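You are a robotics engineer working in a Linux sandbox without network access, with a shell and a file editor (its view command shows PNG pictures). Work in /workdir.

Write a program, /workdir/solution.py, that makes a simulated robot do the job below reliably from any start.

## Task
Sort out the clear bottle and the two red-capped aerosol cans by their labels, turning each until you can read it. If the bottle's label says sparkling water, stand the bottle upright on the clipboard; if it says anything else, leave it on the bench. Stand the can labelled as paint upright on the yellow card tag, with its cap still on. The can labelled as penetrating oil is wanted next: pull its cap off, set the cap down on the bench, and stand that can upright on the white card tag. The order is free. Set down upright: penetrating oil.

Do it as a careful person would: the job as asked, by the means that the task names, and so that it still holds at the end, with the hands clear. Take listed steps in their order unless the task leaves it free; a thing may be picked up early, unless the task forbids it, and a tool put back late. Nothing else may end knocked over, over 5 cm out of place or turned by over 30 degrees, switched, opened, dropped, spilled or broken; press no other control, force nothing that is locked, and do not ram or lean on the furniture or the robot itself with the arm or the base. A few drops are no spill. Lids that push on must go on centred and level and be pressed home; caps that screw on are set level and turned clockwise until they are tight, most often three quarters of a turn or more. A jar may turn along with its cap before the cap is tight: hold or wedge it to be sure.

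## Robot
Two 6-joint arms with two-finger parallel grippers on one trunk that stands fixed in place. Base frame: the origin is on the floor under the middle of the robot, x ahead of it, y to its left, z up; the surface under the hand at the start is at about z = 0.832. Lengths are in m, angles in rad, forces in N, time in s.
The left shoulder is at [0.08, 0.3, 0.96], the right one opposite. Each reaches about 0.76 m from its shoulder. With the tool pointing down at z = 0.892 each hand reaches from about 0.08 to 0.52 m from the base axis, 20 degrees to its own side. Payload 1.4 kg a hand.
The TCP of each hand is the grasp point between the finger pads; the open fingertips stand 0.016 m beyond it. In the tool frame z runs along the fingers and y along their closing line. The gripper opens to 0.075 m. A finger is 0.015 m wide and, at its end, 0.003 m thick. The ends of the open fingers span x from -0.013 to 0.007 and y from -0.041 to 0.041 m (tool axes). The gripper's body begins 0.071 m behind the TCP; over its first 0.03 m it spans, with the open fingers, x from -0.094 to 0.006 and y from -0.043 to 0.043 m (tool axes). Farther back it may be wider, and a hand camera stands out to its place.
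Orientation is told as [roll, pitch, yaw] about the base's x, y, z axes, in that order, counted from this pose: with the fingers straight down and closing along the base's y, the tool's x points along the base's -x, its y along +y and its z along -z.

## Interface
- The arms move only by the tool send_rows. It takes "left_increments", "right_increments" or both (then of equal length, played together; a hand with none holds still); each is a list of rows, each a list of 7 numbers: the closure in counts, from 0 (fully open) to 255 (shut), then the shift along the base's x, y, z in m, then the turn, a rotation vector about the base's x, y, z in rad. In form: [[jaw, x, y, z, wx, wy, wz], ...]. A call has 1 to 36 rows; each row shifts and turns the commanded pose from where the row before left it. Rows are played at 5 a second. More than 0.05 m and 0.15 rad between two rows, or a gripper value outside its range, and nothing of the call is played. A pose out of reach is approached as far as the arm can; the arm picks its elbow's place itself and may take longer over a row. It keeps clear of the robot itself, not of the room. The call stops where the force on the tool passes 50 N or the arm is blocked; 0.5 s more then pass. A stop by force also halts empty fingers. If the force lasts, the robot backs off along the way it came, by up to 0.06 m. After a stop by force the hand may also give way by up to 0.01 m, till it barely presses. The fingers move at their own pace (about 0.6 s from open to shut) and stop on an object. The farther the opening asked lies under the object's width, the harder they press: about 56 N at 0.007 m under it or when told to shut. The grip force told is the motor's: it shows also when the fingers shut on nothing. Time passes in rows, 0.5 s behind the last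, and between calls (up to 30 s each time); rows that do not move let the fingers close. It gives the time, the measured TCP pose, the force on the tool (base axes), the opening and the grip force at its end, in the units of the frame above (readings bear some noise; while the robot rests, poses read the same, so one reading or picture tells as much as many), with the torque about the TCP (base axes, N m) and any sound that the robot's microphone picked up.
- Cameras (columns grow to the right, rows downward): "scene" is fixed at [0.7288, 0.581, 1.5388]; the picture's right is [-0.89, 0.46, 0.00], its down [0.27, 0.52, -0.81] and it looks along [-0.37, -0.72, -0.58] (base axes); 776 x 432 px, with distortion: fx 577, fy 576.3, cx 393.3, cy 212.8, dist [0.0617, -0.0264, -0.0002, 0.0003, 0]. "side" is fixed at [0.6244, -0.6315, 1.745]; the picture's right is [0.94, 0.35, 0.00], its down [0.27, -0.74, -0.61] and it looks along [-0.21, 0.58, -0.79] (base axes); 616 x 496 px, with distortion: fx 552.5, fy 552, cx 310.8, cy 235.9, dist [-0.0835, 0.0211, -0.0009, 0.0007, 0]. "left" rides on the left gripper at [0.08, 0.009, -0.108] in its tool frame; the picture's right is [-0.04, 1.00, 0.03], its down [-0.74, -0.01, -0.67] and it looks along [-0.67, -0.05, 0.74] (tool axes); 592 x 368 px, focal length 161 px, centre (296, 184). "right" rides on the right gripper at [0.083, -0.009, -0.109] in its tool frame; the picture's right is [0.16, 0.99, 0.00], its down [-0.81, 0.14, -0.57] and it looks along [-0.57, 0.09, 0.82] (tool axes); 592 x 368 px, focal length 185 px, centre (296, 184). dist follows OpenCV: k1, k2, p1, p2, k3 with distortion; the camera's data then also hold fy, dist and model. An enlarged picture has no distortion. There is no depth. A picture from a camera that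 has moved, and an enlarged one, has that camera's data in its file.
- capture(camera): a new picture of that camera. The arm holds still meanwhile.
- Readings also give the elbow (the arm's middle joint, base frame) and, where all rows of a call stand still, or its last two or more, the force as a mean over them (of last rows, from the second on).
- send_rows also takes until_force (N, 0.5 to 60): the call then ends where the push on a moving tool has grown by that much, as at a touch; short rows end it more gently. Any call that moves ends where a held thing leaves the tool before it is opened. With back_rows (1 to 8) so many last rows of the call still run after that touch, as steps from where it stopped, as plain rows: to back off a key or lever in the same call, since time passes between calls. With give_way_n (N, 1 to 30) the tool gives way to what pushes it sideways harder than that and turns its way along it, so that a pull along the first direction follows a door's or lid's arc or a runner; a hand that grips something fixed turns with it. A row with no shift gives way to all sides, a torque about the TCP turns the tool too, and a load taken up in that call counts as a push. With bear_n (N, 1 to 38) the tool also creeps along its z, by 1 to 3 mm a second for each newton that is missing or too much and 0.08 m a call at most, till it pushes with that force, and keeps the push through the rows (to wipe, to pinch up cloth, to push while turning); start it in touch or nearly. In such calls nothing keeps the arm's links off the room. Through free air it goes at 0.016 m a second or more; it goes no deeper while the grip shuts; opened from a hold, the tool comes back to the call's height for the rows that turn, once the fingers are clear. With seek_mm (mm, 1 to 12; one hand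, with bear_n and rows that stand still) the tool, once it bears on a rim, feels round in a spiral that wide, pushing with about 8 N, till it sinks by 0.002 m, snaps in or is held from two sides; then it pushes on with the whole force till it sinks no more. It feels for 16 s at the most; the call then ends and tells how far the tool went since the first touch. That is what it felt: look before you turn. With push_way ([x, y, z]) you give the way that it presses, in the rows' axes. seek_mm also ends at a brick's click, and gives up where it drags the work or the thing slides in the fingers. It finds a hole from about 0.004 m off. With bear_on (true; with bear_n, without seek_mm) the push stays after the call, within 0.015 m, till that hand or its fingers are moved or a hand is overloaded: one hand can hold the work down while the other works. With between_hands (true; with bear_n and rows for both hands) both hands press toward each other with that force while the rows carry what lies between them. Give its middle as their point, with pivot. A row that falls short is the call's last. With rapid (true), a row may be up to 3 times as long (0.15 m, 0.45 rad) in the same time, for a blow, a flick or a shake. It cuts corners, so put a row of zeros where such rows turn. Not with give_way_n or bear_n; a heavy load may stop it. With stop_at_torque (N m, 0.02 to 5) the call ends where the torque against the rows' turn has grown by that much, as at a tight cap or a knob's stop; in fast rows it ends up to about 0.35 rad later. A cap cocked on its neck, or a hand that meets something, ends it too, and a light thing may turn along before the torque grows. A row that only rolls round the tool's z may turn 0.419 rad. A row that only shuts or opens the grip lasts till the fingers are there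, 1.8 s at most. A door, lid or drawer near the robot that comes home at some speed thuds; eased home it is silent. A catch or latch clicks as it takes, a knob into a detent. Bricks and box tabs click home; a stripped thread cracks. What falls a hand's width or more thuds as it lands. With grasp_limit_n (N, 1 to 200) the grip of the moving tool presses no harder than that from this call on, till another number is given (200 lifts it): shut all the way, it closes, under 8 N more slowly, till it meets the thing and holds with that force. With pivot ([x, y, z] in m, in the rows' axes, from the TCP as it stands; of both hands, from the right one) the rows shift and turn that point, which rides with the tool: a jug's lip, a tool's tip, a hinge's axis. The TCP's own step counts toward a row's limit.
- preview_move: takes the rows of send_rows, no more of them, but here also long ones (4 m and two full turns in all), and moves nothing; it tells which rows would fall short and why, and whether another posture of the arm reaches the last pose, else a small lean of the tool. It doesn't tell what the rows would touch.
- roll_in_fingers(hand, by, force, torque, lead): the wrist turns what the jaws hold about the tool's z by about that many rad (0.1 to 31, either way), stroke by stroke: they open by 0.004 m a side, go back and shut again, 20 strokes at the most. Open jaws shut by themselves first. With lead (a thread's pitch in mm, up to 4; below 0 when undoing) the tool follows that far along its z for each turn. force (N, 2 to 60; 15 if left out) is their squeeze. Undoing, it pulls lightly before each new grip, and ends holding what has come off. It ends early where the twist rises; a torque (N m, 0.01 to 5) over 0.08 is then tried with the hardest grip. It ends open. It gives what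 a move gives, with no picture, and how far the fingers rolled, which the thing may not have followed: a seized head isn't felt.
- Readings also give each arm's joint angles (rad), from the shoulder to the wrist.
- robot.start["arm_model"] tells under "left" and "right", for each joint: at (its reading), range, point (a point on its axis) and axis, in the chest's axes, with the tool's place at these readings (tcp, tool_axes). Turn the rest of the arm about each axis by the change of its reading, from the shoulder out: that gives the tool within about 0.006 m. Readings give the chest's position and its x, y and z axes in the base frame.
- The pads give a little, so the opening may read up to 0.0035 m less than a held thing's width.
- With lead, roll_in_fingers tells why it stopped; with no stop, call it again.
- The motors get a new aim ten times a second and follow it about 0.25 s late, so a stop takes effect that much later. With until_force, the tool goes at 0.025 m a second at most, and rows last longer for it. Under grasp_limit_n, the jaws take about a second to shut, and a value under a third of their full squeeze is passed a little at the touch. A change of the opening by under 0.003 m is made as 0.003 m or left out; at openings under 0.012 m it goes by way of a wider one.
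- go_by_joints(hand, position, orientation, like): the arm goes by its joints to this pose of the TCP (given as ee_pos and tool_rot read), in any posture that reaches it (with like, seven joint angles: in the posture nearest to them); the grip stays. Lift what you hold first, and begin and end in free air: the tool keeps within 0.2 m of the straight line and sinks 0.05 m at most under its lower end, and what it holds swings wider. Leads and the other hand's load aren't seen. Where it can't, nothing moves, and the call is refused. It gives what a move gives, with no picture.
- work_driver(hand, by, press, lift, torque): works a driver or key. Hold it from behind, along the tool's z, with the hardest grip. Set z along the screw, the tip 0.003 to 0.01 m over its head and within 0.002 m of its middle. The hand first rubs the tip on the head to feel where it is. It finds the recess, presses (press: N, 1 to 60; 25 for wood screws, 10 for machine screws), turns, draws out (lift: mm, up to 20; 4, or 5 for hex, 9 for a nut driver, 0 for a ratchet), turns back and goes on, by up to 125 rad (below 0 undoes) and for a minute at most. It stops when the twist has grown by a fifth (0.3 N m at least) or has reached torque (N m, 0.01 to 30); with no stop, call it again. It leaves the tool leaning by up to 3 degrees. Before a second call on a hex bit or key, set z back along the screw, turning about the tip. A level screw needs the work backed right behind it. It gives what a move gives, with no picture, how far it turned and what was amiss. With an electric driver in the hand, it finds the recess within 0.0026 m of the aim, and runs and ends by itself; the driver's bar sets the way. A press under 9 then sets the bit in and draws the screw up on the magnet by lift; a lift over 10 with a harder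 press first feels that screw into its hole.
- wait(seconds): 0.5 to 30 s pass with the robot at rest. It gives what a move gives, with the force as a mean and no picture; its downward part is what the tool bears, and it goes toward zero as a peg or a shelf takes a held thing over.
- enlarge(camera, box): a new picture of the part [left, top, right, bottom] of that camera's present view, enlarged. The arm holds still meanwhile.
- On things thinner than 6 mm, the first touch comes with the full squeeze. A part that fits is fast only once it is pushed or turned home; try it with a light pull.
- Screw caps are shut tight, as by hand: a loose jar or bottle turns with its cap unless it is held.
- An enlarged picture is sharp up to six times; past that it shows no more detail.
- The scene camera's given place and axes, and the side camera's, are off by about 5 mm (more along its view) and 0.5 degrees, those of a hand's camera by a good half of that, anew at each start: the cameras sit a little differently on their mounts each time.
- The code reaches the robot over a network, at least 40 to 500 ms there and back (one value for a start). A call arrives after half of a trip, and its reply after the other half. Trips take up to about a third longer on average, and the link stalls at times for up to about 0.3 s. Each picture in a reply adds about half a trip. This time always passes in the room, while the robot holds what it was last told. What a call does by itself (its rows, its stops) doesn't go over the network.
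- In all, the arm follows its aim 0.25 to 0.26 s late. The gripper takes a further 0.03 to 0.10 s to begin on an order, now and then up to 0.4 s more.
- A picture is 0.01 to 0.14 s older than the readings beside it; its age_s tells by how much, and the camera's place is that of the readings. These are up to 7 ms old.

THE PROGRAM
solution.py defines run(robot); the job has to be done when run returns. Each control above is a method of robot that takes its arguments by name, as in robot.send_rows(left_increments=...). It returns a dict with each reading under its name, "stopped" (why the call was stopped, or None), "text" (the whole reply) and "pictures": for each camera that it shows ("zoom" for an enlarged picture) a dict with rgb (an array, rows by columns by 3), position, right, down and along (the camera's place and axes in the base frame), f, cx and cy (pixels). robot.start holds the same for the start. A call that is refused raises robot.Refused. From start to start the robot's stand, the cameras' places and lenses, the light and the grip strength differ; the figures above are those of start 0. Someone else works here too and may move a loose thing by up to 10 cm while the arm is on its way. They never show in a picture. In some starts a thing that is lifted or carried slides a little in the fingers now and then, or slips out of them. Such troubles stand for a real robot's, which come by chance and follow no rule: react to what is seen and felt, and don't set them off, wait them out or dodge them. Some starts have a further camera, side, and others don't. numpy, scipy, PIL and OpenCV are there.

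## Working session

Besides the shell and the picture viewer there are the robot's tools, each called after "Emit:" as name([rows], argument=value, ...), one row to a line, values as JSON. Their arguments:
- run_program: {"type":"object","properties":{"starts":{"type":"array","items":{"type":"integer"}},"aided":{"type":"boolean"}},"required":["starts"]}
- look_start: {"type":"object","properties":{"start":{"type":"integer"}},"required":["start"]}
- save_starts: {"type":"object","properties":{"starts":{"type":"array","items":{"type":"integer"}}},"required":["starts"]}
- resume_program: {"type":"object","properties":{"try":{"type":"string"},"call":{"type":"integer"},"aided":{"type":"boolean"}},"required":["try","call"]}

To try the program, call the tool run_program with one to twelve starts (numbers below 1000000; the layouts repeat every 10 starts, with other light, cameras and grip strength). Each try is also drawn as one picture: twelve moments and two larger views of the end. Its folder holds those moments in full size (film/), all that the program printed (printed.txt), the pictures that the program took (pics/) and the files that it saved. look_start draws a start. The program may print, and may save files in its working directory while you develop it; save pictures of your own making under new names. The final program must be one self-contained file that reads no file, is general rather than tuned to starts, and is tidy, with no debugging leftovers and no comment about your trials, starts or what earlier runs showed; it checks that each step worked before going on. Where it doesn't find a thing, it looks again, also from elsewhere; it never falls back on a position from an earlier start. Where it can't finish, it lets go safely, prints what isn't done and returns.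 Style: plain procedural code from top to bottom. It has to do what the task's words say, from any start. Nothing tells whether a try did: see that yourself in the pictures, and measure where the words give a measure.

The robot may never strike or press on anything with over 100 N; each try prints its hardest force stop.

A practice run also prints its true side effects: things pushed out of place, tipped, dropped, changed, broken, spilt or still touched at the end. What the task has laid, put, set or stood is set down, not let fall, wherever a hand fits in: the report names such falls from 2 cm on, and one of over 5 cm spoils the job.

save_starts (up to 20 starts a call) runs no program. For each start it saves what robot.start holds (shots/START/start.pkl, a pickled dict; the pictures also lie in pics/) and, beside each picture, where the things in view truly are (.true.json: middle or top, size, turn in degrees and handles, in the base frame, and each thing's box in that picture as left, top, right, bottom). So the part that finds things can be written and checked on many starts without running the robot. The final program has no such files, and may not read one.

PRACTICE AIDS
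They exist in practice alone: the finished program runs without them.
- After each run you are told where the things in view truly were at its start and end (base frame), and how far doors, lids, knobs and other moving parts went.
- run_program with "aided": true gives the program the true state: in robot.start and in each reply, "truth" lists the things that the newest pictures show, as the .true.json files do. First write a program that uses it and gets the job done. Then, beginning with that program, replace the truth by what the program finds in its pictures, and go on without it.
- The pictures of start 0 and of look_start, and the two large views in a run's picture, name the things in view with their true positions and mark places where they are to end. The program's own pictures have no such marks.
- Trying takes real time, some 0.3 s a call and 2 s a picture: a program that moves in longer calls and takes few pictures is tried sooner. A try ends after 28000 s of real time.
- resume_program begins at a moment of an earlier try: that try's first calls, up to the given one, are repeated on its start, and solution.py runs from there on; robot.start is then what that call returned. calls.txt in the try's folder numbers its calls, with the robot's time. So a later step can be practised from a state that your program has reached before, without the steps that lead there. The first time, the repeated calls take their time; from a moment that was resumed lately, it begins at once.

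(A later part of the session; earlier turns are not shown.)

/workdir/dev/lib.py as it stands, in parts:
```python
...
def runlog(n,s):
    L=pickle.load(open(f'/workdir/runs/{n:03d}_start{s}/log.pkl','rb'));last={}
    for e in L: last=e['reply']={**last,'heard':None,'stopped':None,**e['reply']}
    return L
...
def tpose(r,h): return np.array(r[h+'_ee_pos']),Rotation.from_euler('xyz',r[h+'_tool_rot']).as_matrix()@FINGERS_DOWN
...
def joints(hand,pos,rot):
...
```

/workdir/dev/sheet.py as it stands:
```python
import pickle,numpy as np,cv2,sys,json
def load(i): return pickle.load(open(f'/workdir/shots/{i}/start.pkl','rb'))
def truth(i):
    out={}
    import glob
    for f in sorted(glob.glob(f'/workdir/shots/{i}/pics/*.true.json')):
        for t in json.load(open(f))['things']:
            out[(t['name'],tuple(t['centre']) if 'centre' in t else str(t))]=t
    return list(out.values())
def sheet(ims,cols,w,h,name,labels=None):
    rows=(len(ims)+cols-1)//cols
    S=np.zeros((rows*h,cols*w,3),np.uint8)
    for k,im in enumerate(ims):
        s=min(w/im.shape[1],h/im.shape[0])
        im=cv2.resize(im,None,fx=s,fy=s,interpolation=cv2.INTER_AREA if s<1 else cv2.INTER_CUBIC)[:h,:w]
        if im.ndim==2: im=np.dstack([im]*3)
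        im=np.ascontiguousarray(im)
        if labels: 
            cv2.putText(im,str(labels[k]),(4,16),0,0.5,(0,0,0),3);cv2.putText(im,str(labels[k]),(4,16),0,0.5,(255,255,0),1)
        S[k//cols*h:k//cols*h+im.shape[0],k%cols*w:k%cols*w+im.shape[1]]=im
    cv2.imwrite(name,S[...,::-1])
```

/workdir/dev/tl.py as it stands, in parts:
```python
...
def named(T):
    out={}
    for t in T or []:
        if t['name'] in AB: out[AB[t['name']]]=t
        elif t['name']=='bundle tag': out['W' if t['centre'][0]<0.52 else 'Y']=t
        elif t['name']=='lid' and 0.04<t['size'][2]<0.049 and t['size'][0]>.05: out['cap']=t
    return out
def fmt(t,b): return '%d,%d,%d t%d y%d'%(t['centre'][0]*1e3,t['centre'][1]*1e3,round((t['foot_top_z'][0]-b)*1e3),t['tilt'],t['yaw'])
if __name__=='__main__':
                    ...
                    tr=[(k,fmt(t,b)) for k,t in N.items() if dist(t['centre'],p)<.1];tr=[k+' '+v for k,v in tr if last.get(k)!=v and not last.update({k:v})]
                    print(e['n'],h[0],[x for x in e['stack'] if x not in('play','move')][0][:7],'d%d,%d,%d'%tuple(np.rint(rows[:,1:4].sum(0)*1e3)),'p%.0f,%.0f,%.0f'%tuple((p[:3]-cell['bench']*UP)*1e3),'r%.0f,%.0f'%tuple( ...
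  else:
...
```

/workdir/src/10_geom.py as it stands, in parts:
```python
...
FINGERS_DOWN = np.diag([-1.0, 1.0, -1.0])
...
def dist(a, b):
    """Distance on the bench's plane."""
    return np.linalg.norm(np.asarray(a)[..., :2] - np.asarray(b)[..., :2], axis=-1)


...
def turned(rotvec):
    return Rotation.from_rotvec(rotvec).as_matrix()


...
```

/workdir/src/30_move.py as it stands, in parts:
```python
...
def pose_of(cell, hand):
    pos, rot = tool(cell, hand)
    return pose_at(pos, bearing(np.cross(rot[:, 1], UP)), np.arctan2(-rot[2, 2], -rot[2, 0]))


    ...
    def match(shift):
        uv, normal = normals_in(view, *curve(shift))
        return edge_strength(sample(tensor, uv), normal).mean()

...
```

Emit:
run_program(starts=[51,54,50,53,56], aided=true)

```text
start 51: the program ran to its end; ended at 417 s after 311 calls; force stops 0; side effects: none; picture: runs/009_start51/film.png
truly, at the start (base frame, m): water bottle middle [0.426, -0.074, 0.943], turned -16.0 degrees; clipboard middle [0.477, -0.328, 0.846], turned 96.0 degrees; spray can middle [0.49, 0.081, 0.926], turned 170.0 degrees; bundle tag middle [0.603, -0.07, 0.837], turned 90.0 degrees; penetrating oil can middle [0.487, 0.26, 0.918], turned -11.0 degrees; bundle tag middle [0.373, 0.061, 0.837], turned 90.0 degrees; lid middle [0.487, 0.26, 0.99], turned -11.0 degrees; thin straight rod middle [0.562, 0.333, 0.84], turned -2.0 degrees; thin straight rod inner bend middle [0.559, 0.236, 0.84], turned to 0.0 degrees (shut 0.0, open 50.0); thin straight rod middle bend middle [0.558, 0.224, 0.84], turned to 0.0 degrees (shut 0.0, open 50.0); thin straight rod outer bend middle [0.558, 0.212, 0.84], turned to 0.0 degrees (shut 0.0, open 50.0); lid middle [0.426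, -0.074, 1.047], turned -16.0 degrees; rusty thin straight rod middle [0.597, 0.341, 0.84], turned 0.0 degrees; rusty thin straight rod inner bend middle [0.597, 0.244, 0.84], turned to -0.0 degrees (shut 0.0, open 50.0); rusty thin straight rod middle bend middle [0.597, 0.232, 0.84], turned to -0.0 degrees (shut 0.0, open 50.0); rusty thin straight rod outer bend middle [0.597, 0.22, 0.84], turned to -0.0 degrees (shut 0.0, open 50.0)
truly, at the end (base frame, m): water bottle middle [0.488, -0.325, 0.947], turned -111.0 degrees; clipboard middle [0.477, -0.328, 0.846], turned 96.0 degrees; spray can middle [0.605, -0.075, 0.927], turned -179.0 degrees; bundle tag middle [0.603, -0.07, 0.837], turned 90.0 degrees; penetrating oil can middle [0.371, 0.055, 0.919], turned -2.0 degrees; bundle tag middle [0.374, 0.062, 0.837], turned 90.0 degrees; lid middle [0.488, -0.325, 1.051], turned -111.0 degrees; lid middle [0.491, 0.271, 0.86], turned 40.0 degrees; lid middle [0.605, -0.075, 1.011], turned -179.0 degrees; thin straight rod inner bend middle [0.559, 0.236, 0.84], turned to 0.0 degrees (shut 0.0, open 50.0); thin straight rod middle bend middle [0.558, 0.224, 0.84], turned to 0.0 degrees (shut 0.0, open 50.0); thin straight rod outer bend middle [0.558, 0.212, 0.84], turned to 0.0 degrees (shut 0.0, open 50.0); thin straight rod middle [0.562, 0.333, 0.84], turned -2.0 degrees; thin straight rod leg middle [0.554, 0.115, 0.84], turned to 0.0 degrees (shut 0.0, open 50.0)
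truly, parts that move: thin straight rod inner bend turns from 0 (shut) to 50 (open) degrees: 0 at the start, 0 to 0 on the way, 0 at the end; thin straight rod middle bend turns from 0 (shut) to 50 (open) degrees: 0 at the start, 0 to 0 on the way, 0 at the end; thin straight rod outer bend turns from 0 (shut) to 50 (open) degrees: 0 at the start, 0 to 0 on the way, 0 at the end; rusty thin straight rod inner bend turns from 0 (shut) to 50 (open) degrees: -0 at the start, -0 to -0 on the way, -0 at the end; rusty thin straight rod middle bend turns from 0 (shut) to 50 (open) degrees: -0 at the start, -0 to -0 on the way, -0 at the end; rusty thin straight rod outer bend turns from 0 (shut) to 50 (open) degrees: -0 at the start, -0 to -0 on the way, -0 at the end; thin straight rod leg turns from 0 (shut) to 50 (open) degrees: 0 at the start, 0 to 0 on the way, 0 at the end; thin straight rod leg turns from 0 (shut) to 50 (open) degrees: 0 at the start, 0 to 0 on the way, 0 at the end

start 54: the program ran to its end; ended at 471 s after 400 calls; force stops 0; side effects: none; picture: runs/009_start54/film.png
truly, at the start (base frame, m): water bottle middle [0.52, 0.322, 0.934], turned 9.0 degrees; clipboard middle [0.544, -0.244, 0.836], turned 77.0 degrees; spray can middle [0.525, 0.16, 0.917], turned 172.0 degrees; bundle tag middle [0.662, -0.002, 0.828], turned 94.0 degrees; penetrating oil can middle [0.5, -0.053, 0.908], turned -2.0 degrees; bundle tag middle [0.424, 0.114, 0.828], turned 94.0 degrees; lid middle [0.52, 0.322, 1.037], turned 9.0 degrees; thin straight rod outer bend middle [0.571, 0.35, 0.83], turned to 0.0 degrees (shut 0.0, open 50.0); thin straight rod middle bend middle [0.569, 0.362, 0.83], turned to -0.0 degrees (shut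 0.0, open 50.0); thin straight rod inner bend middle [0.568, 0.374, 0.83], turned to -0.0 degrees (shut 0.0, open 50.0); lid middle [0.5, -0.053, 0.98], turned -2.0 degrees; lid middle [0.525, 0.16, 1.0], turned 172.0 degrees; thin straight rod leg middle [0.585, 0.254, 0.83], turned to 0.0 degrees (shut 0.0, open 50.0); rusty thin straight rod middle bend middle [0.604, 0.328, 0.83], turned to -0.0 degrees (shut 0.0, open 50.0); rusty thin straight rod inner bend middle [0.602, 0.34, 0.83], turned to -0.0 degrees (shut 0.0, open 50.0); rusty thin straight rod outer bend middle [0.605, 0.316, 0.83], turned to -0.0 degrees (shut 0.0, open 50.0)
truly, at the end (base frame, m): water bottle middle [0.554, -0.249, 0.938], turned 29.0 degrees; clipboard middle [0.544, -0.244, 0.836], turned 77.0 degrees; spray can middle [0.663, -0.003, 0.918], turned 154.0 degrees; bundle tag middle [0.662, -0.002, 0.828], turned 94.0 degrees; penetrating oil can middle [0.438, 0.103, 0.909], turned -4.0 degrees; bundle tag middle [0.431, 0.111, 0.828], turned 93.0 degrees; lid middle [0.554, -0.249, 1.041], turned 29.0 degrees; lid middle [0.531, 0.313, 0.85], turned 40.0 degrees; thin straight rod outer bend middle [0.571, 0.35, 0.83], turned to 0.0 degrees (shut 0.0, open 50.0); thin straight rod middle bend middle [0.569, 0.362, 0.83], turned to -0.0 degrees (shut 0.0, open 50.0); thin straight rod inner bend middle [0.568, 0.374, 0.83], turned to -0.0 degrees (shut 0.0, open 50.0); thin straight rod leg middle [0.585, 0.254, 0.83], turned to 0.0 degrees (shut 0.0, open 50.0)
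truly, parts that move: thin straight rod outer bend turns from 0 (shut) to 50 (open) degrees: 0 at the start, 0 to 0 on the way, 0 at the end; thin straight rod middle bend turns from 0 (shut) to 50 (open) degrees: -0 at the start, -0 to -0 on the way, -0 at the end; thin straight rod inner bend turns from 0 (shut) to 50 (open) degrees: -0 at the start, -0 to -0 on the way, -0 at the end; thin straight rod leg turns from 0 (shut) to 50 (open) degrees: 0 at the start, 0 to 0 on the way, 0 at the end; rusty thin straight rod middle bend turns from 0 (shut) to 50 (open) degrees: -0 at the start, -0 to -0 on the way, -0 at the end; rusty thin straight rod inner bend turns from 0 (shut) to 50 (open) degrees: -0 at the start, -0 to -0 on the way, -0 at the end; rusty thin straight rod outer bend turns from 0 (shut) to 50 (open) degrees: -0 at the start, -0 to -0 on the way, -0 at the end; rusty thin straight rod leg turns from 0 (shut) to 50 (open) degrees: -0 at the start, -0 to -0 on the way, -0 at the end

start 50: the program ran to its end; ended at 375 s after 299 calls; force stops 0; side effects: none; picture: runs/009_start50/film.png
truly, at the start (base frame, m): water bottle middle [0.52, 0.176, 0.938], turned -7.0 degrees; clipboard middle [0.483, -0.344, 0.841], turned 66.0 degrees; spray can middle [0.524, 0.061, 0.921], turned -169.0 degrees; bundle tag middle [0.618, -0.116, 0.832], turned 84.0 degrees; penetrating oil can middle [0.451, -0.095, 0.912], turned 6.0 degrees; bundle tag middle [0.403, 0.038, 0.832], turned 84.0 degrees; thin straight rod middle [0.593, 0.346, 0.835], turned 5.0 degrees; lid middle [0.451, -0.095, 0.984], turned 6.0 degrees; lid middle [0.52, 0.176, 1.042], turned -7.0 degrees; vacuum flask middle [0.299, -0.529, 0.958],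 turned -131.0 degrees; rusty thin straight rod middle [0.654, 0.294, 0.835], turned -6.0 degrees; thin straight rod leg middle [0.611, 0.129, 0.835], turned to 0.0 degrees (shut 0.0, open 50.0); lid middle [0.524, 0.061, 1.004], turned -169.0 degrees; thin straight rod middle [0.702, 0.288, 0.835], turned -8.0 degrees; flask cup middle [0.299, -0.529, 1.064], turned -131.0 degrees; rusty thin straight rod leg middle [0.631, 0.078, 0.835], turned to -0.0 degrees (shut 0.0, open 50.0)
truly, at the end (base frame, m): water bottle middle [0.489, -0.346, 0.942], turned -18.0 degrees; clipboard middle [0.483, -0.344, 0.841], turned 66.0 degrees; spray can middle [0.62, -0.116, 0.922], turned 124.0 degrees; bundle tag middle [0.618, -0.116, 0.832], turned 84.0 degrees; penetrating oil can middle [0.399, 0.038, 0.913], turned 5.0 degrees; bundle tag middle [0.403, 0.038, 0.832], turned 84.0 degrees; lid middle [0.489, -0.346, 1.046], turned -18.0 degrees; flask cup middle [0.299, -0.529, 1.064], turned -131.0 degrees; lid middle [0.399, 0.038, 0.985], turned 5.0 degrees; vacuum flask middle [0.299, -0.529, 0.958], turned -131.0 degrees; lid middle [0.62, -0.116, 1.005], turned 124.0 degrees
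truly, parts that move: thin straight rod leg turns from 0 (shut) to 50 (open) degrees: 0 at the start, 0 to 0 on the way, 0 at the end; rusty thin straight rod leg turns from 0 (shut) to 50 (open) degrees: -0 at the start, -0 to -0 on the way, -0 at the end; thin straight rod leg turns from 0 (shut) to 50 (open) degrees: 0 at the start, 0 to 0 on the way, 0 at the end; thin straight rod leg turns from 0 (shut) to 50 (open) degrees: 0 at the start, 0 to 0 on the way, 0 at the end; rusty thin straight rod outer bend turns from 0 (shut) to 50 (open) degrees: -0 at the start, -0 to -0 on the way, -0 at the end; thin straight rod outer bend turns from 0 (shut) to 50 (open) degrees: 0 at the start, 0 to 0 on the way, 0 at the end; rusty thin straight rod middle bend turns from 0 (shut) to 50 (open) degrees: -0 at the start, -0 to -0 on the way, -0 at the end; rusty thin straight rod inner bend turns from 0 (shut) to 50 (open) degrees: -0 at the start, -0 to -0 on the way, -0 at the end
Trouble: there is no room to pull the cap off and set it down
Trouble: there is no room to pull the cap off and set it down
Trouble: there is no room to pull the cap off and set it down
Trouble: there is no room to pull the cap off and set it down
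Trouble: there is no room to pull the cap off and set it down
Trouble: there is no room to pull the cap off and set it down
Not done: the oil can's cap isn't off.

start 53: the program ran to its end; ended at 228 s after 244 calls; force stops 0; side effects: none; picture: runs/009_start53/film.png
truly, at the start (base frame, m): water bottle middle [0.487, -0.087, 0.933], turned 14.0 degrees; clipboard middle [0.557, -0.308, 0.837], turned 86.0 degrees; spray can middle [0.575, 0.108, 0.916], turned -160.0 degrees; bundle tag middle [0.677, -0.039, 0.827], turned 92.0 degrees; penetrating oil can middle [0.517, 0.249, 0.908], turned -7.0 degrees; bundle tag middle [0.442, 0.081, 0.827], turned 92.0 degrees; lid middle [0.517, 0.249, 0.98], turned -7.0 degrees; thin straight rod outer bend middle [0.565, 0.256, 0.83], turned to 0.0 degrees (shut 0.0, open 50.0); thin straight rod middle bend middle [0.568, 0.268, 0.83], turned to 0.0 degrees (shut 0.0, open 50.0); thin straight rod inner bend middle [0.571, 0.279, 0.83], turned to 0.0 degrees (shut 0.0, open 50.0); lid middle [0.487, -0.087, 1.037], turned 14.0 degrees; thin straight rod leg middle [0.545, 0.161, 0.83], turned to -0.0 degrees (shut 0.0, open 50.0); thin straight rod middle [0.592, 0.374, 0.83], turned -12.0 degrees; vacuum flask middle [0.565, -0.557, 0.953], turned 1.0 degrees; lid middle [0.575, 0.108, 1.0], turned -160.0 degrees; flask cup middle [0.565, -0.557, 1.059], turned 1.0 degrees
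truly, at the end (base frame, m): water bottle middle [0.564, -0.302, 0.938], turned 15.0 degrees; clipboard middle [0.557, -0.308, 0.837], turned 86.0 degrees; spray can middle [0.675, -0.04, 0.917], turned -159.0 degrees; bundle tag middle [0.677, -0.039, 0.827], turned 92.0 degrees; penetrating oil can middle [0.439, 0.082, 0.909], turned -27.0 degrees; bundle tag middle [0.442, 0.081, 0.827], turned 92.0 degrees; lid middle [0.439, 0.082, 0.981], turned -27.0 degrees; lid middle [0.564, -0.302, 1.041], turned 15.0 degrees; flask cup middle [0.565, -0.557, 1.059], turned 1.0 degrees; thin straight rod leg middle [0.545, 0.161, 0.83], turned to -0.0 degrees (shut 0.0, open 50.0); thin straight rod outer bend middle [0.565, 0.256, 0.83], turned to 0.0 degrees (shut 0.0, open 50.0); thin straight rod middle bend middle [0.568, 0.268, 0.83], turned to 0.0 degrees (shut 0.0, open 50.0); thin straight rod inner bend middle [0.571, 0.279, 0.83], turned to 0.0 degrees (shut 0.0, open 50.0)
truly, parts that move: thin straight rod outer bend turns from 0 (shut) to 50 (open) degrees: 0 at the start, 0 to 0 on the way, 0 at the end; thin straight rod middle bend turns from 0 (shut) to 50 (open) degrees: 0 at the start, 0 to 0 on the way, 0 at the end; thin straight rod inner bend turns from 0 (shut) to 50 (open) degrees: 0 at the start, 0 to 0 on the way, 0 at the end; thin straight rod leg turns from 0 (shut) to 50 (open) degrees: -0 at the start, -0 to -0 on the way, -0 at the end; thin straight rod leg turns from 0 (shut) to 50 (open) degrees: -0 at the start, -0 to -0 on the way, -0 at the end; rusty thin straight rod leg turns from 0 (shut) to 50 (open) degrees: -0 at the start, -0 to -0 on the way, -0 at the end; thin straight rod leg turns from 0 (shut) to 50 (open) degrees: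 0 at the start, 0 to 0 on the way, 0 at the end; thin straight rod outer bend turns from 0 (shut) to 50 (open) degrees: 0 at the start, 0 to 0 on the way, 0 at the end
Trouble: there is no room to pull the cap off and set it down
Trouble: there is no room to pull the cap off and set it down
Trouble: there is no room to pull the cap off and set it down
Trouble: there is no room to pull the cap off and set it down
Trouble: there is no room to pull the cap off and set it down
Trouble: there is no room to pull the cap off and set it down
Not done: the oil can's cap isn't off.

start 56: the program ran to its end; ended at 944 s after 644 calls; force stops 0; side effects: none; picture: runs/009_start56/film.png
truly, at the start (base frame, m): water bottle middle [0.484, 0.292, 0.948], turned 20.0 degrees; clipboard middle [0.549, -0.243, 0.851], turned 105.0 degrees; spray can middle [0.514, 0.17, 0.931], turned -180.0 degrees; bundle tag middle [0.654, 0.017, 0.842], turned 96.0 degrees; penetrating oil can middle [0.481, -0.037, 0.922], turned -8.0 degrees; bundle tag middle [0.412, 0.123, 0.842], turned 96.0 degrees; lid middle [0.484, 0.292, 1.052], turned 20.0 degrees; lid middle [0.514, 0.17, 1.014], turned -180.0 degrees; thin straight rod inner bend middle [0.58, 0.331, 0.845], turned to 0.0 degrees (shut 0.0, open 50.0); thin straight rod middle bend middle [0.581, 0.319, 0.845], turned to 0.0 degrees (shut 0.0, open 50.0); thin straight rod outer bend middle [0.582, 0.308, 0.845], turned to 0.0 degrees (shut 0.0, open 50.0); thin straight rod middle [0.57, 0.428, 0.845], turned 6.0 degrees; lid middle [0.481, -0.037, 0.994], turned -8.0 degrees; vacuum flask middle [0.317, 0.591, 0.968], turned -6.0 degrees; thin straight rod leg middle [0.592, 0.211, 0.845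], turned to 0.0 degrees (shut 0.0, open 50.0); rusty thin straight rod inner bend middle [0.615, 0.329, 0.845], turned to -0.0 degrees (shut 0.0, open 50.0)
truly, at the end (base frame, m): water bottle middle [0.554, -0.247, 0.952], turned -29.0 degrees; clipboard middle [0.549, -0.243, 0.851], turned 105.0 degrees; spray can middle [0.648, 0.035, 0.932], turned 150.0 degrees; bundle tag middle [0.655, 0.017, 0.842], turned 96.0 degrees; penetrating oil can middle [0.409, 0.123, 0.923], turned -8.0 degrees; bundle tag middle [0.412, 0.123, 0.842], turned 96.0 degrees; lid middle [0.409, 0.123, 0.995], turned -8.0 degrees; lid middle [0.554, -0.247, 1.056], turned -29.0 degrees; flask cup middle [0.317, 0.591, 1.074], turned -6.0 degrees; vacuum flask middle [0.317, 0.591, 0.968], turned -6.0 degrees; thin straight rod outer bend middle [0.582, 0.308, 0.845], turned to 0.0 degrees (shut 0.0, open 50.0); thin straight rod middle bend middle [0.581, 0.319, 0.845], turned to 0.0 degrees (shut 0.0, open 50.0); thin straight rod inner bend middle [0.58, 0.331, 0.845], turned to 0.0 degrees (shut 0.0, open 50.0); thin straight rod leg middle [0.592, 0.211, 0.845], turned to 0.0 degrees (shut 0.0, open 50.0)
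truly, parts that move: thin straight rod inner bend turns from 0 (shut) to 50 (open) degrees: 0 at the start, 0 to 0 on the way, 0 at the end; thin straight rod middle bend turns from 0 (shut) to 50 (open) degrees: 0 at the start, 0 to 0 on the way, 0 at the end; thin straight rod outer bend turns from 0 (shut) to 50 (open) degrees: 0 at the start, 0 to 0 on the way, 0 at the end; thin straight rod leg turns from 0 (shut) to 50 (open) degrees: 0 at the start, 0 to 0 on the way, 0 at the end; rusty thin straight rod inner bend turns from 0 (shut) to 50 (open) degrees: -0 at the start, -0 to -0 on the way, -0 at the end; thin straight rod leg turns from 0 (shut) to 50 (open) degrees: 0 at the start, 0 to 0 on the way, 0 at the end; rusty thin straight rod leg turns from 0 (shut) to 50 (open) degrees: -0 at the start, -0 to -0 on the way, -0 at the end; thin straight rod leg turns from 0 (shut) to 50 (open) degrees: 0 at the start, 0 to 0 on the way, 0 at the end
Trouble: the other can didn't come up
Trouble: the other can didn't come up
Trouble: there is no room to pull the cap off and set it down
Trouble: there is no room to pull the cap off and set it down
Trouble: there is no room to pull the cap off and set it down
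Trouble: there is no room to pull the cap off and set it down
Trouble: there is no room to pull the cap off and set it down
Trouble: there is no room to pull the cap off and set it down
Not done: the oil can's cap isn't off.
```

```bash
cd /workdir/dev; cat > hs.py <<'E'
# hs.py run starts...: one line per carry
import sys;A=sys.argv[1:];sys.argv=[0,A[0],A[1]]
from tl import *
import re
for s in A[1:]:
    L=runlog(n,int(s));E={e['n']:e for e in L};print('==',s)
    b=[named(e['reply'].get('truth'))['P']['foot_top_z'][0] for e in L if 'P' in named(e['reply'].get('truth'))][:1];b=b[0] if b else 0
    out=None;cur=None
    for line in open(f'/workdir/runs/{n:03d}_start{s}/trace.txt'):
        m=re.match(r'  #(\d+)',line)
        if m: cur=E[int(m[1])]
        def near():
            p=pose_of(dict(cur['cell'],reply=cur['reply']),h);N=[(dist(t['centre'],p),k,t) for k,t in named(cur['reply'].get('truth')).items() if k in 'POB']
            return p,(min(N)[1:] if N else ('?',None))
        if line.startswith('carry'):
            if out: print(*out)
            h='left' if ' left ' in line else 'right';out=['#%d'%cur['n'],h[0],re.search(r'(left|right) (\d+)',line)[2]]
        elif line.startswith('uncap'):
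            if out: print(*out)
            if out: print('#%d'%cur['n'],line.strip()[:70])
            out=None
        elif out is None: continue
        elif line.startswith('slide'):
            p,(k,t)=near();w=line.split();out.append(('%d'%round((t['foot_top_z'][0]-b)*1e3) if t else '')+('/s%d'%float(w[1]) if abs(float(w[1]))>1 else '')+('/c%s'%w[3] if float(w[3])<.6 else '')+('/t%d'%t['tilt'] if t and t['tilt']>3 else ''))
        elif line.startswith('hover'): out.append('hov'+';'.join('%d,%d'%tuple(v[:2]) for v in eval(line[6:])))
        elif line.startswith('Trouble'): out.append(line.strip()[8:50])
        elif m and 'set_jaws<grasp' in line: p,(k,t)=near();out+=[k,'z%d'%((p[2]-cur['cell']['bench'])*1e3),'g%d'%(cur['reply'][h+'_finger_gap']*1e3),':']
        elif m and 'set_jaws<let_go' in line:
            p,(k,t)=near();G=named(L[4]['reply'].get('truth'))
            for e in L[:cur['n']]: G.update(named(e['reply'].get('truth')))
            out+=[': z%d'%((p[2]-cur['cell']['bench'])*1e3)]+(['err%d,%d'%tuple(1e3*np.subtract(t['centre'],G[dict(P='Y',O='W',B='C')[k]]['centre'])[:2])] if t else [])
    if out: print(*out)
E
python3 hs.py 9 51 54 50 53 56
```

```text
== 51
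#52 r 6 B z111 g58 : 25 33 22 26 22 22 23 hov5,2;1,4 : z111 err11,3
#105 l 3 P z118 g64 : 0/s59/c0.23 : z149 err-105,151
#141 l 3 P z117 g64 : 25 37 27 27 26 hov3,-5;2,1 : z116 err2,-4
#189 r 5 O z104 g64 : 21 32 27 29 29 33 26/s-1 hov-5,-13 : z105 err-5,-5
#243 uncap right 16 [ 95. -85.] 29 [ 0.4816  0.2703  0.8561 -0.6981  0.8   
== 54
#41 l 4 P z118 g64 : 25 34 28 27 26 hov-2,-1 : z111 err3,0
#89 l 3 O z104 g64 : 17 31 24 29 28 hov-2,-2 : z104 err-6,0
#141 l 66 B z111 g57 : 22 33 25 25 23 22 23 21 20 20 19 22 13 12 23 26 23 hov-3,5;-3,-2 : z112 err-44,192
#223 l 0 O z104 g64 : 23 32 hov-2,2 : z104 err7,-8
#264 r 4 B z110 g57 : 20 33 25 34 27 28 hov-2,-2;-4,-4 : z111 err10,-5
#326 uncap right 24 [100. -75.] 31 [ 0.5169  0.3228  0.8565 -0.5236  0.8   
== 50
#52 l 22 P z116 g64 : 16 42 26 29 24 22 hov0,7 : z119 err5,0
#101 r 35 B z110 g56 : 28 29 28 28 28 30 33 30 29 23 31 31 30 27 32 hov1,1;-3,1 : z110 err6,-2
#174 l 2 O z104 g64 : 17 28 26 29 28 hov-5,0 : z105 err-4,0
#239 uncap right 19 [ 95. -85.] 500 None
== 53
#49 r 6 B z107 g58 : 22 31 29 26 27 28 16 hov-2,5;-2,8 : z112 err6,6
#104 r 3 P z117 g64 : 30 29 26 43 23 hov-4,1;-5,5 : z120 err-2,-1
#153 l 4 O z105 g64 : 21 23 25 30 30 14 hov1,3 : z103 err-3,1
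#214 uncap right 23 [ 95. -75.] 500 None
== 56
#62 l 3 P z104 g64 : 23 35 25 24 21 hov-7,26 : z108 err3,0
#119 l 0 P z106 g64 :  the other can didn't come up : z156 err-12,8
#162 l 1 P z104 g64 : 18 25 hov-17,20 : z115 err8,5
#214 l 0 P z106 g64 : 8 31 hov-21,19 : z117 err9,9
#265 l 0 P z106 g63 : 12 23 hov-20,22 : z120 err10,8
#315 l 0 P z104 g64 : 11 29 hov-21,21 : z116 err8,11
#365 l 0 P z105 g64 :  the other can didn't come up : z156 err-7,18
#408 l 56 B z110 g57 : 25 25 30 25 26 hov-2,3;0,1 : z111 err-37,395
#461 r 13 B z108 g58 : 29 31 26 31 32 33 30 30 23 34 33 31 hov-4,-13;-8,-12 : z106 err5,-4
#528 r 3 O z106 g65 : 23 38 21 21 27 hov-2,1;1,-2 : z111 err-3,0
#590 uncap right 20 [100. -75.] 500 None
```

```bash
cd /workdir/dev; f=../runs/009_start56/trace.txt; grep -E "^(fit|survey|words|Only)" $f | head -24 | sed 's/np.float64//g' | cut -c1-210; python3 tl.py 9 56 134 156; python3 tl.py 9 51 120 136
```

```text
fit scene [(0.175, (0.57), 0.89, 1.0), (0.198, (0.56), 0.86, 1.0)] [-2. -1. 22.] [0.5 0.5]
fit scene [(0.175, (0.65), 0.83, 1.0), (0.198, (0.53), 0.84, 1.0)] [ -6. -25.   5.] [ 0.2 -0.2]
fit scene [(0.175, (0.58), 0.9, 1.0), (0.198, (0.56), 0.87, 1.0)] [-2. 14. 22.] [0.5 0.5]
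fit scene [(0.216, (0.25), 0.87, 1.0)] [-35.  25.  41.] [1.1 0.5]
fit scene [(0.216, (0.64), 0.66, 0.9)] [ 5. 16. 16.] [0.3 0.2]
fit side [(0.175, (0.63), 0.57, 1.0)] [10.  6.  8.] [ 0.2 -0.2]
fit side [(0.175, (0.45), 0.87, 1.0)] [ 2. 24. 23.] [-0.6 -0.2]
fit side [(0.216, (0.59), 0.47, 1.0)] [14.  2. 13.] [-0.2 -0.1]
fit left [(0.175, (0.5), 0.91, 1.0)] [30. 20. 10.] [ 0.4 -0.1]
fit left [(0.175, (0.52), 0.95, 1.0)] [18. 38. 21.] [ 3.5 -0.7]
fit left [(0.216, (0.5), 0.37, 1.0)] [ 9. 16. 10.] [-1.5  0.2]
fit right [(0.175, (0.55), 0.59, 1.0)] [13.  8. 24.] [-1.  -0.9]
fit right [(0.175, (0.49), 0.89, 1.0)] [24. 32. 21.] [1.8 2.8]
fit right [(0.216, (0.59), 0.71, 0.93)] [15.  3. 33.] [-3.  -4.3]
fit right [(0.265, (0.72), 1.0, 0.72)] [ -8. -39.  40.] [-1.4 -2.6]
survey {'clipboard': [0.545, -0.253], 'flask': [0.312, 0.583], 'one can': [0.472, -0.043], 'the bottle': [0.476, 0.289], 'the other can': [0.505, 0.146], 'white tag': [0.4, 0.117], 'yellow tag': [0.644, 0.01]} 
fit scene [(0.175, (0.63), 0.84, 1.0)] [-0.  5.  5.] [0.2 0. ]
words one can scene ('paint',) [0.54]
words one can scene ('penetra', 'oil') [0.58, 0.64]
fit side [(0.175, (0.62), 0.57, 1.0)] [7. 2. 8.] [ 0.1 -0.3]
words one can side ('paint',) [0.59]
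words one can side ('penetra', 'oil') [0.6, 0.64]
fit left [(0.175, (0.5), 0.92, 1.0)] [ 15.  -3. -10.] [-3.2  0.6]
words one can left ('paint',) [0.53]
134 l grasp d23,-15,7 p639,13,106 r-40,15 L0.0 F-6,4,1 g75 | P 657,17,1 t0 y141 Y 654,17,0 t0 y96  
136 l grasp d23,-28,-2 p664,-11,106 r-40,15 L0.0 F-9,2,0 g75 | P 658,16,1 t0 y142  
137 l set_jaw d0,0,0 p663,-12,107 r-40,15 L0.0 F-4,3,1 g65 | P 658,17,1 t0 y142  
139 l bear d5,-2,31 p664,-12,108 r-40,15 L2.4 F-6,2,-2 g65 |  
140 l bear d1,-1,9 p664,-12,109 r-40,15 L3.1 F-2,1,-2 g65 |  
141 l bear d1,0,9 p664,-12,109 r-40,15 L3.8 F0,1,-2 g65 | P 659,17,1 t0 y142  
142 l bear d1,0,9 p664,-13,109 r-40,15 L4.5 F-2,2,-3 g65 |  
143 l bear d1,0,9 p664,-13,110 r-40,15 L5.2 F-3,2,-4 g65 |  
144 l lift d-2,1,25 p665,-11,112 r-40,16 L5.2 F-2,-1,-10 g65 | P 658,17,0 t2 y142  
145 l lift d-3,0,23 p660,-10,113 r-40,19 L5.2 F2,-1,-10 g65 | P 653,20,0 t4 y142  
146 l lift d0,-1,23 p661,-10,115 r-40,18 L5.2 F5,-1,-11 g65 | P 653,20,1 t4 y142  
147 l bear d-9,5,-66 p655,-8,112 r-40,19 L0.0 F9,-3,-6 g65 | P 648,22,0 t4 y142  
148 l bear d-2,1,-9 p653,-7,111 r-40,20 L-0.7 F7,-1,-4 g65 | P 646,23,0 t5 y142  
149 l bear d3,-1,12 p653,-7,112 r-40,19 L0.3 F2,0,-7 g65 |  
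150 l set_jaw d0,0,0 p660,-10,156 r-40,13 L0.3 F1,0,-2 g75 | P 642,25,1 t0 y142  
151 l let_go d-59,50,20 p603,36,191 r-40,12 L0.0 F8,-3,0 g75 |  
152 l travel d0,0,145 p598,39,345 r-40,10 L0.0 F-8,2,-5 g75 |  
153 l travel d-358,231,-55 p246,268,287 r-14,52 L0.0 F0,-3,-3 g75 |  
121 l grasp d28,-18,-2 p486,88,118 r-30,15 L0.0 F-4,2,0 g75 | P 490,81,0 t0 y170  
122 l set_jaw d0,0,0 p487,87,119 r-30,15 L0.0 F-2,2,2 g64 | P 492,84,0 t0 y170  
124 l bear d8,-4,23 p487,88,120 r-30,15 L2.4 F-1,1,-2 g64 | P 492,83,0 t0 y170  
125 l bear d2,-1,7 p488,88,120 r-30,15 L3.1 F-4,1,-3 g64 |  
126 l bear d2,-1,7 p488,87,120 r-30,15 L3.8 F-4,2,-5 g64 | P 493,83,0 t0 y170  
127 l bear d2,-1,7 p488,87,120 r-30,15 L4.5 F1,1,-5 g64 | P 492,83,0 t0 y170  
128 l bear d2,-1,7 p490,86,124 r-30,14 L5.2 F-1,0,-2 g64 | P 494,82,3 t1 y170  
129 l lift d-4,1,23 p496,83,178 r-30,9 L5.2 F-4,2,-1 g62 | P 492,84,0 t0 y-178  
131 l bear d-11,5,-56 p499,81,176 r-30,10 L0.0 F-5,3,4 g62 | P 495,82,0 t0 y-178  
132 l bear d-2,1,-7 p501,81,176 r-30,10 L-0.7 F-3,2,5 g62 | P 497,81,0 t0 y-178  
133 l bear d3,-1,10 p501,81,176 r-30,10 L0.3 F-3,1,4 g62 |  
134 l set_jaw d0,0,0 p493,85,149 r-30,15 L0.3 F-1,1,2 g75 |  
135 l let_go d-66,38,20 p426,122,160 r-30,16 L0.0 F3,-2,0 g75 | W 373,61,0 t0 y90  
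136 l travel d0,0,165 p423,124,323 r-30,16 L0.0 F-3,3,-3 g75 |  
```

```bash
cd /workdir/dev; grep -c SHORT ../runs/009_*/trace.txt; python3 - <<'E'
from lib import *
np.set_printoptions(precision=1)
for s,h,a,b in((56,'left',136,151),(56,'left',230,243)):
    L=runlog(9,s);st=pickle.load(open('/workdir/shots/6/start.pkl','rb'));pos,rot=tpose(st,h);pos=pos+[0.003,0,0.007];rot=FINGERS_DOWN
    for e in L:
        if e['name']=='send_rows' and h+'_increments' in e['args']:
            for r in e['args'][h+'_increments']: pos=pos+r[1:4];rot=turned(np.array(r[4:]))@rot
            if a<=e['n']<=b:
                p,R=tpose(e['reply'],h);print(e['n'],e['stack'][1][:6],(pos-p)*1e3,np.degrees(joints(h,p,R))[1:4],'dq',np.degrees(joints(h,pos,rot)-joints(h,p,R)),e['reply'][h+'_contact_force'])
E
grep SHORT ../runs/009_start56/trace.txt | head -5
```

```text
../runs/009_start50/trace.txt:3
../runs/009_start51/trace.txt:3
../runs/009_start53/trace.txt:2
../runs/009_start54/trace.txt:2
../runs/009_start56/trace.txt:4
136 move [52.6 -5.6 69.3] [ 46.8  78.6 -25.8] dq [  2.3  21.4 -59.4  41.6  -7.8   7.9] [-8.7, 2.5, 0.4]
137 set_ja [53.4 -4.4 68.8] [ 46.8  78.4 -25.4] dq [  2.4  21.4 -59.1  41.2  -7.5   7.9] [-3.8, 2.8, 1.0]
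139 bear [58. -7. 98.] [ 46.7  78.2 -25.2] dq [  2.4  22.9 -64.5  40.1  -7.7   7.7] [-6.0, 2.1, -1.7]
140 bear [ 59.1  -7.4 106.7] [ 46.7  78.3 -25.4] dq [  2.4  22.5 -64.5  39.2  -7.8   7.6] [-2.1, 1.2, -2.2]
141 bear [ 59.7  -7.2 115. ] [ 46.7  77.9 -24.9] dq [  2.4  22.1 -64.1  37.7  -7.9   7.5] [-0.5, 0.7, -1.8]
142 bear [ 60.3  -7.3 124.3] [ 46.8  77.9 -25.1] dq [  2.5  21.6 -64.1  36.8  -7.9   7.5] [-1.8, 2.3, -2.6]
143 bear [ 60.7  -7.9 132.8] [ 46.8  77.9 -25.2] dq [  2.5  21.3 -64.2  35.8  -8.1   7.4] [-3.2, 2.2, -4.3]
144 move [ 58.1  -8.2 155.7] [ 46.5  76.6 -22.2] dq [  2.4  18.8 -62.8  35.8  -8.4   7.7] [-1.5, -0.9, -9.8]
145 move [ 59.2  -9.5 177.5] [ 45.6  75.6 -17.8] dq [  2.4  17.7 -61.8  32.3  -8.4   7.6] [2.1, -0.9, -10.2]
146 move [ 59.1 -10.4 198.8] [ 45.5  75.5 -17.9] dq [  2.3  16.9 -61.8  29.3  -8.5   7.3] [4.7, -0.9, -10.7]
147 bear [ 55.6  -7.8 135.9] [ 44.4  77.6 -18.1] dq [  2.4  20.4 -63.8  37.9  -8.2   7.7] [8.8, -3.1, -5.6]
148 bear [ 55.6  -7.6 128.5] [ 44.   78.2 -17.9] dq [  2.4  21.1 -64.4  38.8  -8.4   7.6] [6.7, -1.2, -3.9]
149 bear [ 58.6  -8.6 140. ] [ 44.   78.2 -18. ] dq [  2.5  20.7 -64.4  37.3  -8.3   7.5] [2.1, -0.5, -6.6]
150 set_ja [51.6 -5.9 95.5] [ 42.   77.2 -21.9] dq [  2.5  22.7 -63.5  41.2  -8.3   7.5] [1.0, -0.1, -2.2]
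151 move [49.1 -2.3 80.9] [ 24.8  97.9 -26.7] dq [  2.7  10.7 -36.3  27.5  -8.5   7.5] [7.7, -3.2, 0.0]
231 move [51.4 -4.7 67.6] [ 47.4  76.1 -22.3] dq [  2.3  23.2 -62.4  42.8  -7.5   7.7] [-7.2, 3.4, -0.1]
232 set_ja [51.8 -3.  66.9] [ 47.4  75.7 -21.8] dq [  2.4  23.1 -61.9  42.3  -7.4   7.7] [-2.9, 1.6, 0.6]
234 bear [56.5 -6.  96.1] [ 47.4  75.8 -22.1] dq [  2.3  21.9 -62.   39.   -7.6   7.5] [1.1, -0.3, 0.2]
235 bear [ 57.9  -6.1 104.7] [ 47.3  75.7 -22. ] dq [  2.4  21.5 -62.   37.8  -7.7   7.5] [-2.8, 1.1, -1.4]
236 bear [ 58.5  -7.8 113.3] [ 47.3  75.8 -22.2] dq [  2.2  21.2 -62.1  36.9  -7.6   7.4] [-4.0, 2.0, -3.0]
237 bear [ 59.   -8.5 122. ] [ 47.2  75.8 -22.1] dq [  2.3  20.8 -62.   35.8  -7.9   7.4] [3.2, -1.7, -2.9]
238 bear [ 59.9  -8.1 131.4] [ 47.3  75.7 -22.1] dq [  2.3  20.4 -61.9  34.7  -7.7   7.3] [-5.1, 2.2, -4.7]
239 bear [ 60.4  -8.  139.5] [ 47.2  75.8 -22.3] dq [  2.4  20.1 -62.1  33.8  -8.1   7.4] [1.5, 0.2, -3.8]
240 move [ 58.9  -8.5 161.9] [ 47.1  73.5 -17.6] dq [  2.3  17.5 -59.7  32.5  -8.1   7.6] [-3.3, 0.7, -9.1]
241 move [ 57.7  -8.7 184.3] [ 46.9  72.7 -15.4] dq [  2.3  16.  -58.9  30.2  -8.3   7.7] [-6.8, 2.1, -10.9]
242 move [ 56.3  -8.1 198.9] [ 46.3  72.2 -14.9] dq [  2.4  15.4 -58.5  27.9  -8.5   7.4] [3.5, -1.3, -10.8]
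  #1 t2 l d0,0,214 p304,302,201.4 r-0,89.5,0.1 L0.0 F-2,-0,-2 g75.0 travel<park   SHORT
  #4 t7 r d0,0,215 p396,-300,179.7 r1,89.2,-0.4 L0.0 F-5,1,-2 g75.0 travel<park   SHORT
  #47 t66 l d224,-4,4 p390,247,263.4 r-46,53.2,1.0 L0.0 F-5,-1,-6 g75.0 travel<read_all_round   SHORT
  #569 t884 r d0,0,0 p408,125,111.0 r40,15.0,0.4 L0.3 F-1,0,0 g75.0 set_jaws<let_go   SHORT
```

```bash
cd /workdir/dev; python3 - <<'E'
from lib import *
np.set_printoptions(precision=1)
L=runlog(9,56)
for s,h,a,b in((56,'left',80,92),(56,'left',137,146),(56,'left',232,246)):
    pos=None
    for e in L:
        if e['name']=='send_rows' and h+'_increments' in e['args'] and a<=e['n']<=b:
            p,R=tpose(e['reply'],h)
            if pos is None: pos,rot=p,R;print()
            else:
              for r in e['args'][h+'_increments']: pos=pos+r[1:4];rot=turned(np.array(r[4:]))@rot
            t=[t for t in e['reply']['truth'] if t['name']=='spray can'][0]
            print(e['n'],e['stack'][1][:6],'z%.0f'%(p[2]*1e3-842),np.degrees(e['reply'][h+'_joint angles'])[[1,3,4]],'dq',np.degrees(joints(h,pos,rot)-joints(h,p,R))[1:4],e['reply'][h+'_contact_force'],e['reply'][h+'_ft_torque'],'%.0f'%(t['foot_top_z'][0]*1e3-842),t['tilt'])
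print(L[0]['reply']['text'][:300]);print(L[46]['reply']['text'][:300])
for i in range(10): st=load(i);print(st['left_ee_pos'],st['right_ee_pos'],end='; ')
E
```

```text
81 bear z120 [ 11.8 135.5 -47.4] dq [0. 0. 0.] [-5.4, 0.5, -1.4] [-0.12, -0.15, 0.0] 0 0
82 bear z120 [ 11.8 135.5 -47.5] dq [-0.4 -0.2 -0.6] [-2.2, 0.0, -1.4] [0.01, 0.02, 0.04] 0 0
83 bear z120 [ 11.8 135.4 -47.5] dq [-0.7 -0.2 -1.5] [-3.2, 0.4, -3.4] [0.08, 0.02, 0.09] 0 0
84 bear z121 [ 11.8 135.4 -47.5] dq [-1.1 -0.3 -2.3] [-3.0, 1.3, -3.1] [0.05, 0.01, 0.03] 0 0
85 bear z121 [ 11.8 135.4 -47.5] dq [-1.4 -0.4 -3.2] [-2.8, 1.1, -5.8] [-0.02, -0.13, -0.02] 0 0
86 bear z121 [ 11.8 135.4 -47.5] dq [-1.7 -0.5 -4.1] [-4.1, 1.5, -4.6] [-0.02, -0.03, 0.04] 0 0
87 bear z122 [ 11.7 135.4 -47.5] dq [-2.  -0.5 -5.1] [-3.4, 0.0, -6.8] [0.01, -0.11, -0.05] 0 0
88 bear z122 [ 11.7 135.4 -47.5] dq [-2.3 -0.6 -5.9] [-1.7, 0.4, -6.4] [0.02, -0.02, 0.03] 0 0
89 bear z122 [ 11.7 135.4 -47.5] dq [-2.7 -0.7 -6.7] [-2.0, -0.7, -7.1] [-0.03, -0.07, -0.03] 0 0
90 move z132 [  8.9 133.6 -40.9] dq [-4.3 -1.7 -5.8] [-0.3, 0.1, -11.3] [-0.04, -0.2, -0.06] 7 2
91 move z147 [  7.4 132.4 -39.5] dq [-4.4 -1.4 -6.4] [-0.3, -0.6, -11.6] [-0.08, -0.17, -0.01] 23 1

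137 set_ja z124 [ 46.8  78.5 -25.4] dq [0. 0. 0.] [-3.8, 2.8, 1.0] [-0.05, -0.03, -0.1] 1 0
139 bear z125 [ 46.7  78.4 -25.4] dq [-1.  -0.6 -3.2] [-6.0, 2.1, -1.7] [-0.05, -0.14, 0.03] 1 0
140 bear z126 [ 46.7  78.3 -25.4] dq [-1.3 -0.9 -3.9] [-2.1, 1.2, -2.2] [-0.02, -0.2, -0.02] 1 0
141 bear z127 [ 46.7  78.1 -25.1] dq [-1.7 -0.7 -5.3] [-0.5, 0.7, -1.8] [0.0, -0.06, -0.02] 1 0
142 bear z126 [ 46.8  78.  -25.3] dq [-2.1 -1.  -5.9] [-1.8, 2.3, -2.6] [0.01, -0.08, -0.05] 1 0
143 bear z127 [ 46.8  78.  -25.3] dq [-2.4 -1.2 -6.7] [-3.2, 2.2, -4.3] [-0.01, -0.05, 0.01] 1 0
144 move z129 [ 46.5  76.7 -22.2] dq [-4.4 -2.2 -4.9] [-1.5, -0.9, -9.8] [-0.19, -0.31, 0.01] 0 2
145 move z131 [ 45.5  75.7 -17.9] dq [-5.2 -2.5 -7.4] [2.1, -0.9, -10.2] [-0.03, -0.07, -0.01] 0 4
146 move z132 [ 45.5  75.6 -17.9] dq [-5.7 -3.1 -9.8] [4.7, -0.9, -10.7] [-0.03, 0.03, 0.02] 1 4

232 set_ja z124 [ 47.4  75.9 -22. ] dq [0. 0. 0.] [-2.9, 1.6, 0.6] [0.02, 0.07, -0.11] 1 0
234 bear z126 [ 47.3  75.9 -22.1] dq [-1.  -0.9 -2.7] [1.1, -0.3, 0.2] [0.2, 0.16, 0.07] 1 0
235 bear z126 [ 47.3  75.9 -22.1] dq [-1.3 -1.1 -3.7] [-2.8, 1.1, -1.4] [0.06, 0.12, -0.02] 1 0
236 bear z127 [ 47.3  75.9 -22.2] dq [-1.6 -1.3 -4.4] [-4.0, 2.0, -3.0] [0.14, 0.04, -0.05] 1 0
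237 bear z127 [ 47.2  75.9 -22.2] dq [-1.9 -1.5 -5.3] [3.2, -1.7, -2.9] [0.11, 0.06, 0.1] 1 0
238 bear z127 [ 47.2  75.9 -22.2] dq [-2.3 -1.6 -6.2] [-5.1, 2.2, -4.7] [0.09, 0.04, 0.03] 1 0
239 bear z128 [ 47.2  75.9 -22.4] dq [-2.6 -2.  -6.9] [1.5, 0.2, -3.8] [0.06, 0.11, -0.08] 1 0
240 move z130 [ 47.1  73.6 -17.7] dq [-4.3 -2.7 -6.1] [-3.3, 0.7, -9.1] [-0.17, -0.26, 0.01] 0 2
241 move z131 [ 46.8  72.7 -15.3] dq [-5.5 -3.1 -7.4] [-6.8, 2.1, -10.9] [-0.14, -0.28, -0.04] 0 4
242 move z139 [ 46.2  72.4 -15. ] dq [-6.  -3.3 -9.2] [3.5, -1.3, -10.8] [-0.06, -0.05, 0.01] 8 3
244 move z161 [ 40.5  79.3 -18.6] dq [ -5.6  -2.2 -10.3] [12.4, -4.3, -7.5] [-0.02, 0.01, 0.03] 31 1
clock: 2.1
left_ee_pos: [0.3039, 0.3017, 1.0341]
left_tool_rot: [0.002, -0.009, -0.007]
left_contact_force: [-2.3, -0.3, -1.8]
left_ft_torque: [0.0, -0.01, 0.06]
left_finger_gap: 0.075
left_gripper_force: 0.0
left_joint angles: [-0.003, 0.072, 0.0, 1.534, 1.527, 1.573, -0.01]
left_elbow: [0.0989, 0.
clock: 65.5
left_ee_pos: [0.4152, 0.2637, 1.136]
left_tool_rot: [0.016, -0.581, -0.815]
left_contact_force: [-4.6, -0.7, -5.6]
left_ft_torque: [0.04, -0.03, 0.03]
left_finger_gap: 0.075
left_gripper_force: 0.2
left_joint angles: [-0.005, 0.237, 0.0, 0.937, 1.534, 1.169, -0.726]
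left_elbow: [0.1421, 
[0.3962, 0.2999, 0.8847] [0.3971, -0.2996, 0.884]; [0.3018, 0.3025, 0.8917] [0.3965, -0.3005, 0.8841]; [0.3063, 0.2983, 0.8857] [0.3978, -0.301, 0.8849]; [0.3072, 0.3014, 0.8849] [0.3975, -0.2977, 0.8839]; [0.3051, 0.3019, 0.8846] [0.3966, -0.2993, 0.884]; [0.3058, 0.2999, 0.8846] [0.3976, -0.2973, 0.8843]; [0.3059, 0.299, 0.8857] [0.398, -0.3034, 0.8848]; [0.3077, 0.3018, 0.8855] [0.3979, -0.3031, 0.8841]; [0.3067, 0.3, 0.885] [0.3964, -0.2966, 0.8842]; [0.306, 0.2996, 0.8844] [0.3961, -0.2978, 0.8841]; 
```

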